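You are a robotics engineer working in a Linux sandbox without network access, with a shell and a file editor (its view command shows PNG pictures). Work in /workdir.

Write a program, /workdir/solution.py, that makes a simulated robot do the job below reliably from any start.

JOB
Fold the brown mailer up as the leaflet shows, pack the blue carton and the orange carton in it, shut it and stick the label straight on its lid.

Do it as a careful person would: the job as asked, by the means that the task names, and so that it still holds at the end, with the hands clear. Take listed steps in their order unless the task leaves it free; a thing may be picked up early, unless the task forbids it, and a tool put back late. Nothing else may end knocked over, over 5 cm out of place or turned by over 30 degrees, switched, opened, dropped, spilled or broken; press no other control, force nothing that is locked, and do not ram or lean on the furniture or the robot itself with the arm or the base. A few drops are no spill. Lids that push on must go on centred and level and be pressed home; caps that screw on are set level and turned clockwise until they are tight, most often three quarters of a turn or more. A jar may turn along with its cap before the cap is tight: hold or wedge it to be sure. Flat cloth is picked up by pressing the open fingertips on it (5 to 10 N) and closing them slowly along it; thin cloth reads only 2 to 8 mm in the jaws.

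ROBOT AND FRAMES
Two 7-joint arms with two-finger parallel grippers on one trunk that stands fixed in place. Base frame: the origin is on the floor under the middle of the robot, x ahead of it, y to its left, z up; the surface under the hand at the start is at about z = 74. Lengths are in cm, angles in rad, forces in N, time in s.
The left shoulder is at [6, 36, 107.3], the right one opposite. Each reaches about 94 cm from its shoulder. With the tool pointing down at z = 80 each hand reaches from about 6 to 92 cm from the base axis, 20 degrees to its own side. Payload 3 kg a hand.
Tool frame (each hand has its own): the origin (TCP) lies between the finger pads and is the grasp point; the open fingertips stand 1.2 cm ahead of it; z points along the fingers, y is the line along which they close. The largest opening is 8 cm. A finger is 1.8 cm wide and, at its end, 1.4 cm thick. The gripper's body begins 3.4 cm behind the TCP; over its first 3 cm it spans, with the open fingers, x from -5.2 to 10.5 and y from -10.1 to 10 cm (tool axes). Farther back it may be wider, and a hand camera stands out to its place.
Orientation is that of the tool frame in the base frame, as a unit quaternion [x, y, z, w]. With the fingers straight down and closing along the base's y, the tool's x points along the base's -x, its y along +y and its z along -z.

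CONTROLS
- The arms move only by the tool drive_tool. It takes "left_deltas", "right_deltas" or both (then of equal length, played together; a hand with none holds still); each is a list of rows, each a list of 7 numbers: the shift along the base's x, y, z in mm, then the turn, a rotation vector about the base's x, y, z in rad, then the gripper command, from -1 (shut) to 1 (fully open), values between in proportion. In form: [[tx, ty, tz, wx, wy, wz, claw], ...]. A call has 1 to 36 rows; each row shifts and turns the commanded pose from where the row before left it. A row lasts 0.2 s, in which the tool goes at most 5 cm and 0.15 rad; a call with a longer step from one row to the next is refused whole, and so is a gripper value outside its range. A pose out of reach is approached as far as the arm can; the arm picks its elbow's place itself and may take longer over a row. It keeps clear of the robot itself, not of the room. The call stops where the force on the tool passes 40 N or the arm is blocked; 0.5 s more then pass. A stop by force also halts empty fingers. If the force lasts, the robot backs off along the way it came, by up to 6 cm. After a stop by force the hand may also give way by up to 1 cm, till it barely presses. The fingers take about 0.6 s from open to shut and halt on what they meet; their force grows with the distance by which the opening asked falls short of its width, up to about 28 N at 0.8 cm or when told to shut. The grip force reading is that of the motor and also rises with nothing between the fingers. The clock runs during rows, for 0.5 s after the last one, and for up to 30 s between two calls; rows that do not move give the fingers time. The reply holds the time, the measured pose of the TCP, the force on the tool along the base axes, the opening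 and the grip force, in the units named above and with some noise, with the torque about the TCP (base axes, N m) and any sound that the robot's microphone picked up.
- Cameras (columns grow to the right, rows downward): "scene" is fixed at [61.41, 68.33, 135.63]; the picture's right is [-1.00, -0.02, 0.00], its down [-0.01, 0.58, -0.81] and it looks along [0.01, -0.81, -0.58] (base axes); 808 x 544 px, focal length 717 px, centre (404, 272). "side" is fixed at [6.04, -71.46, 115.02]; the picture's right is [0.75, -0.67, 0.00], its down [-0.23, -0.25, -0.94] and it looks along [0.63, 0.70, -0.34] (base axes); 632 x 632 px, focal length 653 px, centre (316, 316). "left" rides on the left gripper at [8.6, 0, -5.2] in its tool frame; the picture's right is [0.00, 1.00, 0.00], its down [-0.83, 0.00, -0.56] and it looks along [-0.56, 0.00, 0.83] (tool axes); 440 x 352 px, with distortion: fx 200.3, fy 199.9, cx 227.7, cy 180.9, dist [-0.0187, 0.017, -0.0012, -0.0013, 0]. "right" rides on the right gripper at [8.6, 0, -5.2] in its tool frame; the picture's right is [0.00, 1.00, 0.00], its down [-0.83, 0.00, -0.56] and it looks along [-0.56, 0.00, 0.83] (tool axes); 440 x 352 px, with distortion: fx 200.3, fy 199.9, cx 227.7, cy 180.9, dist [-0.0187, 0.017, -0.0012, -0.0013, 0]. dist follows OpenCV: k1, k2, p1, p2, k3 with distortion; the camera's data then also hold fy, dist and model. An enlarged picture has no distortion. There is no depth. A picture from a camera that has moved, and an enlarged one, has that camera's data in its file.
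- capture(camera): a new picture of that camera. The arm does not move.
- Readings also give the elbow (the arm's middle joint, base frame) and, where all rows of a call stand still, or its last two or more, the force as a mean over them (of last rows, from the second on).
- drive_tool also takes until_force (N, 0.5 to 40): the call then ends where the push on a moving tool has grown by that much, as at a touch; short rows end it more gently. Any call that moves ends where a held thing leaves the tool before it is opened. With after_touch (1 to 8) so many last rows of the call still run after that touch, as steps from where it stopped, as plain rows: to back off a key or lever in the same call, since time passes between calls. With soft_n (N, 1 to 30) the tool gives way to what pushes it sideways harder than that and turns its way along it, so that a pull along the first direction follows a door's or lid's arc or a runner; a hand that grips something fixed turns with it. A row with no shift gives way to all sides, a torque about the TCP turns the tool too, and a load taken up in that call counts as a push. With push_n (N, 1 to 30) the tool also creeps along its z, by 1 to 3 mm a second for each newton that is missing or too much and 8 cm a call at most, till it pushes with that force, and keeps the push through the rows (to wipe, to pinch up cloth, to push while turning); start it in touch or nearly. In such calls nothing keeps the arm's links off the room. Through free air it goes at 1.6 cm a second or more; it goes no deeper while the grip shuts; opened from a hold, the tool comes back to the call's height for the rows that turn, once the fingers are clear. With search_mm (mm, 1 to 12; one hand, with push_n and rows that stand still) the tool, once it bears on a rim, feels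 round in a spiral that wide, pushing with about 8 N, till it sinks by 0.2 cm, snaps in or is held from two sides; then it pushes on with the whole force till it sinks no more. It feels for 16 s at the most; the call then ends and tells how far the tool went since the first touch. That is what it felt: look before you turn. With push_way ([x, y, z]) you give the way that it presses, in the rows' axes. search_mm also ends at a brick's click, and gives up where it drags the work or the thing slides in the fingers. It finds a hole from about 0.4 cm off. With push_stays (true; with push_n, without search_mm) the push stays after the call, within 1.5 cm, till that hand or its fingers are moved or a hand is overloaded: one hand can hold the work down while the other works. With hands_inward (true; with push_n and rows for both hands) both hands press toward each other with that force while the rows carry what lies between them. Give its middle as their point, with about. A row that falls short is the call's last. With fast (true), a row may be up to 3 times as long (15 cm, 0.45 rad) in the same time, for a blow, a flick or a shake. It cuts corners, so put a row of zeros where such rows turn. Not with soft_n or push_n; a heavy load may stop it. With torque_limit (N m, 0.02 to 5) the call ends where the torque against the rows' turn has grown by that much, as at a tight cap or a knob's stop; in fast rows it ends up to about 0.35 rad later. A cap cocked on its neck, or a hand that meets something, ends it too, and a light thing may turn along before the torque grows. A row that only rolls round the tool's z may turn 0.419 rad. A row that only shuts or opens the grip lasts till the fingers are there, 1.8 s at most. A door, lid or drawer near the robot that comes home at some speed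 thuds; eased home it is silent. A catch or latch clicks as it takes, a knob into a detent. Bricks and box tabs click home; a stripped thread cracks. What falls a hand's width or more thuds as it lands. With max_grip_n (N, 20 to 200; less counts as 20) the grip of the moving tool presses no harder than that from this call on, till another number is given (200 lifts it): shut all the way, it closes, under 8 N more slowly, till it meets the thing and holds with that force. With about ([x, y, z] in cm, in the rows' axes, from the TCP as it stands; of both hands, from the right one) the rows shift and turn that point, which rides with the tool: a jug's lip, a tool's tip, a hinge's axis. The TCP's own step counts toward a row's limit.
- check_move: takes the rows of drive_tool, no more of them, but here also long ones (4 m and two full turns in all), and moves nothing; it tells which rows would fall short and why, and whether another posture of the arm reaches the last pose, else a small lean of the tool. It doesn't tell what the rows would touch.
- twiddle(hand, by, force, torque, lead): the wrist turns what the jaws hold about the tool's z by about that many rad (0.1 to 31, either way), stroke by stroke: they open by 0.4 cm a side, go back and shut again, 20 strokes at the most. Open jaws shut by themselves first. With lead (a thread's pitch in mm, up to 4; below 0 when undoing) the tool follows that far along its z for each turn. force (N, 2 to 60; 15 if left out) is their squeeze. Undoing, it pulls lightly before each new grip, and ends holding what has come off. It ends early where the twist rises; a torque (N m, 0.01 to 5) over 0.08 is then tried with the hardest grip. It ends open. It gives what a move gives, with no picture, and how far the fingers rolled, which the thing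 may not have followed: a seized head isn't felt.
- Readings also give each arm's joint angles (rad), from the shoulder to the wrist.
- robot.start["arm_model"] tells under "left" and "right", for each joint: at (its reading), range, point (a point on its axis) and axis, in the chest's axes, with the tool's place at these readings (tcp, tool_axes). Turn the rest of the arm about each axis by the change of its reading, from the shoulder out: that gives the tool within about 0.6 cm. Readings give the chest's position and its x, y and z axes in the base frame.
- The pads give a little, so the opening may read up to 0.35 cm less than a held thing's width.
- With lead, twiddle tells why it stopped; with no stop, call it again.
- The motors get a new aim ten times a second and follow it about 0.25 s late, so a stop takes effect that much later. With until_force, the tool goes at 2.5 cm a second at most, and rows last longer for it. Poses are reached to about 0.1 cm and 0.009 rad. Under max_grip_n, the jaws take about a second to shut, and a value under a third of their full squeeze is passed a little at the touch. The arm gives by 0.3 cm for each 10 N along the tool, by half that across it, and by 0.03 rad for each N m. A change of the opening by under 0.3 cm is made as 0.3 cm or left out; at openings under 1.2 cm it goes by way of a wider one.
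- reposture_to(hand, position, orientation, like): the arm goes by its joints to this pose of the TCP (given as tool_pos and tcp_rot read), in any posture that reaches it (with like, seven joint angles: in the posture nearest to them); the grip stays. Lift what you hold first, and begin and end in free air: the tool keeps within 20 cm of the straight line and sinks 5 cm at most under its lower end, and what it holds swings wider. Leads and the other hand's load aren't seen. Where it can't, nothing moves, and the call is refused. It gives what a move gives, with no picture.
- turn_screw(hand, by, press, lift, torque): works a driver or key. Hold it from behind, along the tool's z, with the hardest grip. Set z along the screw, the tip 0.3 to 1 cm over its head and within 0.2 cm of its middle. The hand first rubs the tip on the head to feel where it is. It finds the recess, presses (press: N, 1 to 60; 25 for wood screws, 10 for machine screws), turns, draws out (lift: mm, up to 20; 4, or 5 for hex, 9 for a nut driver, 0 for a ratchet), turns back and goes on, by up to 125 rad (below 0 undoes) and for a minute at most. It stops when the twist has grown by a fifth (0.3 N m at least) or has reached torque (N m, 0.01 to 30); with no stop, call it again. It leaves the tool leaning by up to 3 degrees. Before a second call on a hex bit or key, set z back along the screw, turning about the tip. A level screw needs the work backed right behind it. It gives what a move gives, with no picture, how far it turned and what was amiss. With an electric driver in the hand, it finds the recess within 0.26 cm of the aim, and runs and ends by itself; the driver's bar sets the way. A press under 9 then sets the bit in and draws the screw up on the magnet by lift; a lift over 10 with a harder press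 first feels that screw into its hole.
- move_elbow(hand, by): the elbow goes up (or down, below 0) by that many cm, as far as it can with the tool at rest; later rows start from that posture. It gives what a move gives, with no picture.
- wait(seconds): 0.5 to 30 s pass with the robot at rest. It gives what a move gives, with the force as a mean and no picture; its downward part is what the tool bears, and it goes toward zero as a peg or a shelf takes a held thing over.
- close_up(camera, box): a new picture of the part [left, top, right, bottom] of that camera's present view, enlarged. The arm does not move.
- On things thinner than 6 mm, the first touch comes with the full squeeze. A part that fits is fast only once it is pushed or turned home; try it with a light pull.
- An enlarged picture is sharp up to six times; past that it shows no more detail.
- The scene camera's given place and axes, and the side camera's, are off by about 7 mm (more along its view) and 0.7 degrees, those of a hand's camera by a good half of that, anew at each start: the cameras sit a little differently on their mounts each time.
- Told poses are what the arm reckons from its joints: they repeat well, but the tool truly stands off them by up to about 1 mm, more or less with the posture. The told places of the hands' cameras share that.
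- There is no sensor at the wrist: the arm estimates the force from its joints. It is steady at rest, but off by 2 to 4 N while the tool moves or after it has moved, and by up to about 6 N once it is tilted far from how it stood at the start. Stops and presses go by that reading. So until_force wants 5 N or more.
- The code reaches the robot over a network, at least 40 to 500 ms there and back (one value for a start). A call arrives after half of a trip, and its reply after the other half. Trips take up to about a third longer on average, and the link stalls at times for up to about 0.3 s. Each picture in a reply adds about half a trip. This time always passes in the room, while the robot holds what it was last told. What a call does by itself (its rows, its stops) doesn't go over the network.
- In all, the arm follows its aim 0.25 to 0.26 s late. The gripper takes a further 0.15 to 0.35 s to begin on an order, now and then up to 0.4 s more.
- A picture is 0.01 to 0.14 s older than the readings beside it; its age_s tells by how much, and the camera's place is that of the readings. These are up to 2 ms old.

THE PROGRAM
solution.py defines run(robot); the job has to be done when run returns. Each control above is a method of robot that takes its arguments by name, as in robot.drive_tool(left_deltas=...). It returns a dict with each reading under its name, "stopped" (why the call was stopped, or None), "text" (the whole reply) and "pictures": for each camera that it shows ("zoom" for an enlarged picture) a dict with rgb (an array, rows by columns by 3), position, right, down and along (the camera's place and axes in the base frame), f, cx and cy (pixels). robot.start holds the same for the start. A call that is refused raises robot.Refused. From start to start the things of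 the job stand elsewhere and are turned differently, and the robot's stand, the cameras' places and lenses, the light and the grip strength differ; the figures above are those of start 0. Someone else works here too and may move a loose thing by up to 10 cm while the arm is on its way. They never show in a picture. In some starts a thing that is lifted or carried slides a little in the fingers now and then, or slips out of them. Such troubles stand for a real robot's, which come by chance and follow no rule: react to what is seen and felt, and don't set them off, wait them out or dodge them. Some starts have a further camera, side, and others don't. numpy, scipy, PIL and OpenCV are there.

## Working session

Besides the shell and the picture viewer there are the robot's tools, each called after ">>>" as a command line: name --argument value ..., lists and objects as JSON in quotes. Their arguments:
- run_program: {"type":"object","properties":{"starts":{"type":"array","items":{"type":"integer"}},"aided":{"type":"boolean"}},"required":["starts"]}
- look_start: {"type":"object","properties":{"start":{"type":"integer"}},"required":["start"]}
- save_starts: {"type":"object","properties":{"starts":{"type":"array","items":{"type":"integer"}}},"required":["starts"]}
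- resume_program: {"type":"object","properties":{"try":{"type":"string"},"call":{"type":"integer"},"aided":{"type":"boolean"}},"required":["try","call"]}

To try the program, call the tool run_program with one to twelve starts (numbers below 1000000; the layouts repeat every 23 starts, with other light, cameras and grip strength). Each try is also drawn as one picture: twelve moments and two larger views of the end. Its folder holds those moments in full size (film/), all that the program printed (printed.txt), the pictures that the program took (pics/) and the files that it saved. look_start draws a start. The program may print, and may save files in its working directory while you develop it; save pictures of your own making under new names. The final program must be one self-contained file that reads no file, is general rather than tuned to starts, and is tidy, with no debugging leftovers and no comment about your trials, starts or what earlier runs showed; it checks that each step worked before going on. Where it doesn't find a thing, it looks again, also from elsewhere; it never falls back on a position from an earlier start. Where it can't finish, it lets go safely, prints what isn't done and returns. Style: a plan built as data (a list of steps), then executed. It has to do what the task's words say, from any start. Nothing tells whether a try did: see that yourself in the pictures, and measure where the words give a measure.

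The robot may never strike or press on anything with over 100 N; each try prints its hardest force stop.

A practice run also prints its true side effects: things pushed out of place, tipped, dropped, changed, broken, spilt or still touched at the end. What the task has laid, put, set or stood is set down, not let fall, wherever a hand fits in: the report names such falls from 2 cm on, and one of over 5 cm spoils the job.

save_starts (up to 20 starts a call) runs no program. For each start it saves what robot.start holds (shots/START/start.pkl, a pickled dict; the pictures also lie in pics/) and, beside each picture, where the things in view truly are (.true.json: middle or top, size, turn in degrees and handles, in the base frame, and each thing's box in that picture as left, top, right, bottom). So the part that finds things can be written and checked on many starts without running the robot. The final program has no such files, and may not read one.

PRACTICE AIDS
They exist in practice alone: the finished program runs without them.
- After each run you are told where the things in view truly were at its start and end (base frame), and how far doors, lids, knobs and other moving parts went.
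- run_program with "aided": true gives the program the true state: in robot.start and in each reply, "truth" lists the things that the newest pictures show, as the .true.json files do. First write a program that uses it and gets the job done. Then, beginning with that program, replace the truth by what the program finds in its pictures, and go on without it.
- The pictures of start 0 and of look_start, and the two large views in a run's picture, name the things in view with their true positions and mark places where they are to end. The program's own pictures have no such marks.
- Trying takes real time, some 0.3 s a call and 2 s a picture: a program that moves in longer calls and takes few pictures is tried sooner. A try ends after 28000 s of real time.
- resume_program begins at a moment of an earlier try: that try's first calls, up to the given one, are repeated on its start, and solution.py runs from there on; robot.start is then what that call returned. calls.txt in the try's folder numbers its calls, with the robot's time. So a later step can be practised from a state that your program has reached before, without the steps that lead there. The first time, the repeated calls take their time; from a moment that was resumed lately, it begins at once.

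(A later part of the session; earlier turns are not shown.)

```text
truly, at the start (base frame, cm): brown mailer middle [66.9, 11.1, 74.1], turned -148.0 degrees; blue carton middle [59.0, -31.4, 75.1], turned -41.0 degrees; brown mailer inside top [67.2, 10.8, 74.3], turned -148.0 degrees; orange carton middle [59.4, -13.3, 75.1], turned 109.0 degrees; label middle [76.4, 32.0, 81.5], turned -88.0 degrees; brown mailer left front ear middle [72.0, 23.5, 74.1], turned to -0.0 degrees (shut 90.0, open 0.0); brown mailer front wall middle [62.7, 17.9, 74.1], turned to 0.0 degrees (shut 90.0, open 0.0); label feeder middle [81.0, 32.2, 77.7], turned -88.0 degrees; brown mailer left outer wall middle [76.7, 17.2, 74.1], turned to -0.0 degrees (shut 90.0, open 0.0); brown mailer left wall top middle [79.3, 18.7, 74.1], turned to 0.0 degrees (shut 90.0, open 0.0); brown mailer right front ear middle [53.6, 12.1, 74.1], turned to -0.0 degrees (shut 90.0, open 0.0); brown mailer left inner wall middle [81.8, 20.3, 74.1], turned to 0.0 degrees (shut 90.0, open 0.0); brown mailer right outer wall middle [57.2, 5.1, 74.1], turned to -0.0 degrees (shut 90.0, open 0.0); brown mailer left back ear middle [80.3, 10.1, 74.1], turned to 0.0 degrees (shut 90.0, open 0.0); brown mailer back wall middle [71.2, 4.2, 74.1], turned to -0.0 degrees (shut 90.0, open 0.0); brown mailer right lid wing middle [67.2, -7.6, 74.1], turned to 0.0 degrees (shut 90.0, open 0.0)
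truly, at the end (base frame, cm): brown mailer middle [58.5, 5.7, 74.1], turned -91.0 degrees; blue carton middle [58.9, 10.1, 75.4], turned -90.0 degrees; brown mailer inside top [58.9, 5.7, 74.3], turned -91.0 degrees; orange carton middle [58.7, 3.3, 75.4], turned 89.0 degrees; label middle [58.8, 2.5, 79.4], turned -91.0 degrees; brown mailer left wall top middle [58.6, 14.3, 79.5], turned to 90.2 degrees (shut 90.0, open 0.0); brown mailer right wall top middle [58.4, -2.8, 79.4], turned to 90.6 degrees (shut 90.0, open 0.0); brown mailer right back ear middle [61.4, -2.8, 76.6], turned to 89.5 degrees (shut 90.0, open 0.0); brown mailer left outer wall middle [58.6, 14.6, 76.8], turned to 89.5 degrees (shut 90.0, open 0.0); brown mailer left back ear middle [61.6, 14.2, 76.6], turned to 89.5 degrees (shut 90.0, open 0.0); brown mailer right outer wall middle [58.4, -3.1, 76.8], turned to 89.5 degrees (shut 90.0, open 0.0); brown mailer left lid wing middle [58.6, 13.5, 77.3], turned to 88.8 degrees (shut 90.0, open 0.0); brown mailer right lid wing middle [58.4, -2.0, 77.3], turned to 88.8 degrees (shut 90.0, open 0.0); brown mailer left inner wall middle [58.6, 13.9, 76.8], turned to 89.1 degrees (shut 90.0, open 0.0); brown mailer right inner wall middle [58.4, -2.4, 76.8], turned to 88.6 degrees (shut 90.0, open 0.0); brown mailer left front ear middle [55.5, 14.3, 76.7], turned to 89.5 degrees (shut 90.0, open 0.0)
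truly, parts that move: brown mailer left front ear turns from 90 (shut) to 0 (open) degrees: -0 at the start, -38 to 147.3 on the way, 89.5 at the end; brown mailer front wall turns from 90 (shut) to 0 (open) degrees: 0 at the start, -0.1 to 149.5 on the way, 89.3 at the end; brown mailer left outer wall turns from 90 (shut) to 0 (open) degrees: -0 at the start, -0 to 90.5 on the way, 89.5 at the end; brown mailer left wall top turns from 90 (shut) to 0 (open) degrees: 0 at the start, -0.9 to 98.7 on the way, 90.2 at the end; brown mailer right front ear turns from 90 (shut) to 0 (open) degrees: -0 at the start, -38 to 144.9 on the way, 89.5 at the end; brown mailer left inner wall turns from 90 (shut) to 0 (open) degrees: 0 at the start, 0 to 98.3 on the way, 89.1 at the end; brown mailer right outer wall turns from 90 (shut) to 0 (open) degrees: -0 at the start, -0.2 to 90.5 on the way, 89.5 at the end; brown mailer left back ear turns from 90 (shut) to 0 (open) degrees: 0 at the start, -43.7 to 151.1 on the way, 89.5 at the end
The mailer is folded, packed, shut and labelled.

start 409: the program ran to its end; ended at 790 s after 354 calls; force stops 0; side effects: none; picture: runs/092_start409/film.png
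truly, at the start (base frame, cm): brown mailer middle [67.5, 5.0, 74.1], turned 158.0 degrees; blue carton middle [67.7, -26.9, 75.1], turned -151.0 degrees; brown mailer inside top [67.4, 4.6, 74.3], turned 158.0 degrees; orange carton middle [82.9, -19.1, 75.1], turned -167.0 degrees; label middle [87.8, 42.0, 81.5], turned -114.0 degrees; brown mailer right front ear middle [60.5, 16.4, 74.1], turned to -0.0 degrees (shut 90.0, open 0.0); brown mailer right inner wall middle [51.4, 11.5, 74.1], turned to -0.0 degrees (shut 90.0, open 0.0); brown mailer right wall top middle [54.1, 10.4, 74.1], turned to -0.0 degrees (shut 90.0, open 0.0); brown mailer right outer wall middle [56.9, 9.3, 74.1], turned to -0.0 degrees (shut 90.0, open 0.0); brown mailer front wall middle [70.6, 12.4, 74.1], turned to 0.0 degrees (shut 90.0, open 0.0); brown mailer right back ear middle [54.5, 1.7, 74.1], turned to 0.0 degrees (shut 90.0, open 0.0); brown mailer tuck flap middle [58.7, -16.8, 74.1], turned to -0.0 degrees (shut 90.0, open 0.0); brown mailer left lid wing middle [70.4, -13.5, 74.1], turned to 0.0 degrees (shut 90.0, open 0.0); brown mailer lid middle [61.5, -9.8, 74.1], turned to -0.0 degrees (shut 90.0, open 0.0); brown mailer back wall middle [64.5, -2.5, 74.1], turned to -0.0 degrees (shut 90.0, open 0.0); brown mailer right lid wing middle [52.6, -6.3, 74.1], turned to 0.0 degrees (shut 90.0, open 0.0)
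truly, at the end (base frame, cm): brown mailer middle [60.3, 7.9, 74.1], turned -90.0 degrees; blue carton middle [60.5, 11.8, 75.4], turned 90.0 degrees; brown mailer inside top [60.7, 7.9, 74.3], turned -90.0 degrees; orange carton middle [60.7, 5.3, 75.4], turned 90.0 degrees; label middle [60.6, 4.7, 79.4], turned -89.0 degrees; brown mailer left wall top middle [60.3, 16.4, 79.5], turned to 90.0 degrees (shut 90.0, open 0.0); brown mailer right wall top middle [60.3, -0.6, 79.5], turned to 89.9 degrees (shut 90.0, open 0.0); brown mailer left outer wall middle [60.3, 16.8, 76.8], turned to 89.5 degrees (shut 90.0, open 0.0); brown mailer right outer wall middle [60.3, -1.0, 76.8], turned to 89.5 degrees (shut 90.0, open 0.0); brown mailer left back ear middle [63.3, 16.4, 76.6], turned to 89.5 degrees (shut 90.0, open 0.0); brown mailer right back ear middle [63.3, -0.6, 76.6], turned to 89.5 degrees (shut 90.0, open 0.0); brown mailer left lid wing middle [60.3, 15.6, 77.3], turned to 88.8 degrees (shut 90.0, open 0.0); brown mailer left inner wall middle [60.3, 16.0, 76.9], turned to 89.3 degrees (shut 90.0, open 0.0); brown mailer right lid wing middle [60.3, 0.2, 77.3], turned to 88.8 degrees (shut 90.0, open 0.0); brown mailer right inner wall middle [60.3, -0.2, 76.9], turned to 89.3 degrees (shut 90.0, open 0.0); brown mailer left front ear middle [57.2, 16.4, 76.7], turned to 89.5 degrees (shut 90.0, open 0.0)
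truly, parts that move: brown mailer right front ear turns from 90 (shut) to 0 (open) degrees: -0 at the start, -32.1 to 146.4 on the way, 89.5 at the end; brown mailer right inner wall turns from 90 (shut) to 0 (open) degrees: -0 at the start, -0.3 to 99.5 on the way, 89.3 at the end; brown mailer right wall top turns from 90 (shut) to 0 (open) degrees: -0 at the start, -0.4 to 98.3 on the way, 89.9 at the end; brown mailer right outer wall turns from 90 (shut) to 0 (open) degrees: -0 at the start, -1.4 to 90.5 on the way, 89.5 at the end; brown mailer front wall turns from 90 (shut) to 0 (open) degrees: 0 at the start, 0 to 147.8 on the way, 89.3 at the end; brown mailer right back ear turns from 90 (shut) to 0 (open) degrees: 0 at the start, -40 to 148.9 on the way, 89.5 at the end; brown mailer tuck flap turns from 90 (shut) to 0 (open) degrees: -0 at the start, -0.6 to 102.6 on the way, 88 at the end; brown mailer left lid wing turns from 90 (shut) to 0 (open) degrees: 0 at the start, 0 to 152.9 on the way, 88.8 at the end
The mailer is folded, packed, shut and labelled.

start 410: the program ran to its end; ended at 774 s after 377 calls; force stops 0; side effects: none; picture: runs/092_start410/film.png
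truly, at the start (base frame, cm): brown mailer middle [58.1, -18.9, 74.1], turned -23.0 degrees; blue carton middle [52.2, -37.7, 75.1], turned 80.0 degrees; brown mailer inside top [58.2, -18.5, 74.3], turned -23.0 degrees; orange carton middle [76.6, -37.8, 75.1], turned 46.0 degrees; label middle [49.9, 9.9, 81.5], turned -65.0 degrees; label feeder middle [54.0, 11.8, 77.7], turned -65.0 degrees; brown mailer left front ear middle [45.0, -22.0, 74.1], turned to -0.0 degrees (shut 90.0, open 0.0); brown mailer left lid wing middle [55.4, -0.4, 74.1], turned to 0.0 degrees (shut 90.0, open 0.0); brown mailer front wall middle [55.0, -26.3, 74.1], turned to 0.0 degrees (shut 90.0, open 0.0); brown mailer left back ear middle [51.1, -7.4, 74.1], turned to 0.0 degrees (shut 90.0, open 0.0); brown mailer left inner wall middle [42.0, -12.2, 74.1], turned to 0.0 degrees (shut 90.0, open 0.0); brown mailer left wall top middle [44.7, -13.3, 74.1], turned to 0.0 degrees (shut 90.0, open 0.0); brown mailer left outer wall middle [47.4, -14.4, 74.1], turned to -0.0 degrees (shut 90.0, open 0.0); brown mailer right front ear middle [65.0, -30.4, 74.1], turned to -0.0 degrees (shut 90.0, open 0.0); brown mailer lid middle [64.2, -4.2, 74.1], turned to -0.0 degrees (shut 90.0, open 0.0); brown mailer back wall middle [61.2, -11.4, 74.1], turned to -0.0 degrees (shut 90.0, open 0.0)
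truly, at the end (base frame, cm): brown mailer middle [57.2, -9.2, 74.1], turned -91.0 degrees; blue carton middle [57.8, -4.8, 75.4], turned 88.0 degrees; brown mailer inside top [57.6, -9.2, 74.3], turned -91.0 degrees; orange carton middle [57.6, -11.7, 75.4], turned 88.0 degrees; label middle [57.5, -12.3, 79.4], turned -91.0 degrees; label feeder middle [54.0, 11.8, 77.7], turned -65.0 degrees; brown mailer right wall top middle [57.1, -17.8, 79.5], turned to 88.7 degrees (shut 90.0, open 0.0); brown mailer left wall top middle [57.3, -0.7, 79.5], turned to 90.0 degrees (shut 90.0, open 0.0); brown mailer right back ear middle [60.1, -17.8, 76.6], turned to 89.5 degrees (shut 90.0, open 0.0); brown mailer left back ear middle [60.3, -0.8, 76.6], turned to 89.5 degrees (shut 90.0, open 0.0); brown mailer right outer wall middle [57.1, -18.1, 76.8], turned to 89.5 degrees (shut 90.0, open 0.0); brown mailer left outer wall middle [57.3, -0.4, 76.8], turned to 89.5 degrees (shut 90.0, open 0.0); brown mailer right lid wing middle [57.2, -17.0, 77.3], turned to 88.8 degrees (shut 90.0, open 0.0); brown mailer left lid wing middle [57.3, -1.5, 77.3], turned to 88.8 degrees (shut 90.0, open 0.0); brown mailer right inner wall middle [57.1, -17.4, 76.9], turned to 90.5 degrees (shut 90.0, open 0.0); brown mailer left inner wall middle [57.3, -1.1, 76.9], turned to 89.3 degrees (shut 90.0, open 0.0)
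truly, parts that move: brown mailer left front ear turns from 90 (shut) to 0 (open) degrees: -0 at the start, -64.7 to 146.6 on the way, 89.5 at the end; brown mailer left lid wing turns from 90 (shut) to 0 (open) degrees: 0 at the start, 0 to 152.6 on the way, 88.8 at the end; brown mailer front wall turns from 90 (shut) to 0 (open) degrees: 0 at the start, 0 to 157.9 on the way, 89.3 at the end; brown mailer left back ear turns from 90 (shut) to 0 (open) degrees: 0 at the start, -42.1 to 150.6 on the way, 89.5 at the end; brown mailer left inner wall turns from 90 (shut) to 0 (open) degrees: 0 at the start, -0.1 to 97.1 on the way, 89.3 at the end; brown mailer left wall top turns from 90 (shut) to 0 (open) degrees: 0 at the start, -0.5 to 98.7 on the way, 90 at the end; brown mailer left outer wall turns from 90 (shut) to 0 (open) degrees: -0 at the start, -0 to 90.6 on the way, 89.5 at the end; brown mailer right front ear turns from 90 (shut) to 0 (open) degrees: -0 at the start, -68.3 to 144.4 on the way, 89.5 at the end
The mailer is folded, packed, shut and labelled.

start 411: the program ran to its end; ended at 811 s after 394 calls; force stops 1, the hardest at 40 N; side effects: none; picture: runs/092_start411/film.png
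truly, at the start (base frame, cm): brown mailer middle [65.1, 11.4, 74.1], turned -172.0 degrees; blue carton middle [64.4, -39.7, 75.1], turned 129.0 degrees; brown mailer inside top [65.1, 11.0, 74.3], turned -172.0 degrees; orange carton middle [69.6, -29.4, 75.1], turned 2.0 degrees; label middle [60.0, 31.5, 81.5], turned -106.0 degrees; label feeder middle [64.3, 30.3, 77.7], turned -106.0 degrees; brown mailer front wall middle [63.9, 19.4, 74.1], turned to 0.0 degrees (shut 90.0, open 0.0); brown mailer tuck flap middle [68.4, -11.8, 74.1], turned to -0.0 degrees (shut 90.0, open 0.0); brown mailer right front ear middle [53.2, 17.7, 74.1], turned to -0.0 degrees (shut 90.0, open 0.0); brown mailer right outer wall middle [53.7, 9.8, 74.1], turned to -0.0 degrees (shut 90.0, open 0.0); brown mailer right lid wing middle [57.8, -5.8, 74.1], turned to 0.0 degrees (shut 90.0, open 0.0); brown mailer left front ear middle [74.7, 20.8, 74.1], turned to -0.0 degrees (shut 90.0, open 0.0); brown mailer right wall top middle [50.7, 9.4, 74.1], turned to 0.0 degrees (shut 90.0, open 0.0); brown mailer lid middle [67.3, -4.4, 74.1], turned to -0.0 degrees (shut 90.0, open 0.0); brown mailer right inner wall middle [47.8, 9.0, 74.1], turned to 0.0 degrees (shut 90.0, open 0.0); brown mailer left outer wall middle [76.4, 13.1, 74.1], turned to -0.0 degrees (shut 90.0, open 0.0)
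truly, at the end (base frame, cm): brown mailer middle [56.9, -5.1, 74.1], turned -91.0 degrees; blue carton middle [57.4, -1.2, 75.4], turned 88.0 degrees; brown mailer inside top [57.3, -5.1, 74.3], turned -91.0 degrees; orange carton middle [57.2, -7.8, 75.4], turned -92.0 degrees; label middle [57.2, -8.3, 79.4], turned -91.0 degrees; label feeder middle [64.3, 30.3, 77.7], turned -106.0 degrees; brown mailer left wall top middle [57.1, 3.4, 79.5], turned to 89.7 degrees (shut 90.0, open 0.0); brown mailer right wall top middle [56.7, -13.6, 79.5], turned to 90.2 degrees (shut 90.0, open 0.0); brown mailer left back ear middle [60.1, 3.4, 76.6], turned to 89.5 degrees (shut 90.0, open 0.0); brown mailer left outer wall middle [57.1, 3.8, 76.8], turned to 89.5 degrees (shut 90.0, open 0.0); brown mailer right back ear middle [59.7, -13.7, 76.6], turned to 89.5 degrees (shut 90.0, open 0.0); brown mailer right outer wall middle [56.7, -13.9, 76.8], turned to 89.5 degrees (shut 90.0, open 0.0); brown mailer left lid wing middle [57.1, 2.7, 77.3], turned to 88.8 degrees (shut 90.0, open 0.0); brown mailer left inner wall middle [57.1, 3.1, 76.9], turned to 89.6 degrees (shut 90.0, open 0.0); brown mailer right lid wing middle [56.8, -12.8, 77.3], turned to 88.8 degrees (shut 90.0, open 0.0); brown mailer right inner wall middle [56.7, -13.2, 76.8], turned to 89.0 degrees (shut 90.0, open 0.0)
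truly, parts that move: brown mailer front wall turns from 90 (shut) to 0 (open) degrees: 0 at the start, -0.1 to 146.7 on the way, 89.3 at the end; brown mailer tuck flap turns from 90 (shut) to 0 (open) degrees: -0 at the start, -0 to 102.7 on the way, 88 at the end; brown mailer right front ear turns from 90 (shut) to 0 (open) degrees: -0 at the start, -27.9 to 146.1 on the way, 89.5 at the end; brown mailer right outer wall turns from 90 (shut) to 0 (open) degrees: -0 at the start, -0.2 to 90.5 on the way, 89.5 at the end; brown mailer right lid wing turns from 90 (shut) to 0 (open) degrees: 0 at the start, -10.8 to 154.1 on the way, 88.8 at the end; brown mailer left front ear turns from 90 (shut) to 0 (open) degrees: -0 at the start, -27.9 to 147.6 on the way, 89.5 at the end; brown mailer right wall top turns from 90 (shut) to 0 (open) degrees: 0 at the start, -0.4 to 98.4 on the way, 90.2 at the end; brown mailer lid turns from 90 (shut) to 0 (open) degrees: -0 at the start, -20.5 to 91.5 on the way, 91.5 at the end
Could not slide the mailer to the table's edge this time: stopped in row 19 (right hand): the force on the tool passed its limit at 40 N (the readings are from after the stop); the commanded pose is now the measured one.
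The mailer is folded, packed, shut and labelled.
```

```bash
cd /workdir; ls runs | tail -20; wc -l src/*.py
```

```text
089_start293
089_start294
090_start285
090_start289
090_start291
090_start292
090_start293
091_start296
092_start400
092_start401
092_start402
092_start403
092_start404
092_start405
092_start406
092_start407
092_start408
092_start409
092_start410
092_start411
  116 src/p1.py
   70 src/p2.py
  168 src/p3.py
  186 src/p4.py
  131 src/p5.py
  215 src/p6.py
  201 src/p7.py
  619 src/p8.py
   74 src/p9.py
 1780 total
```

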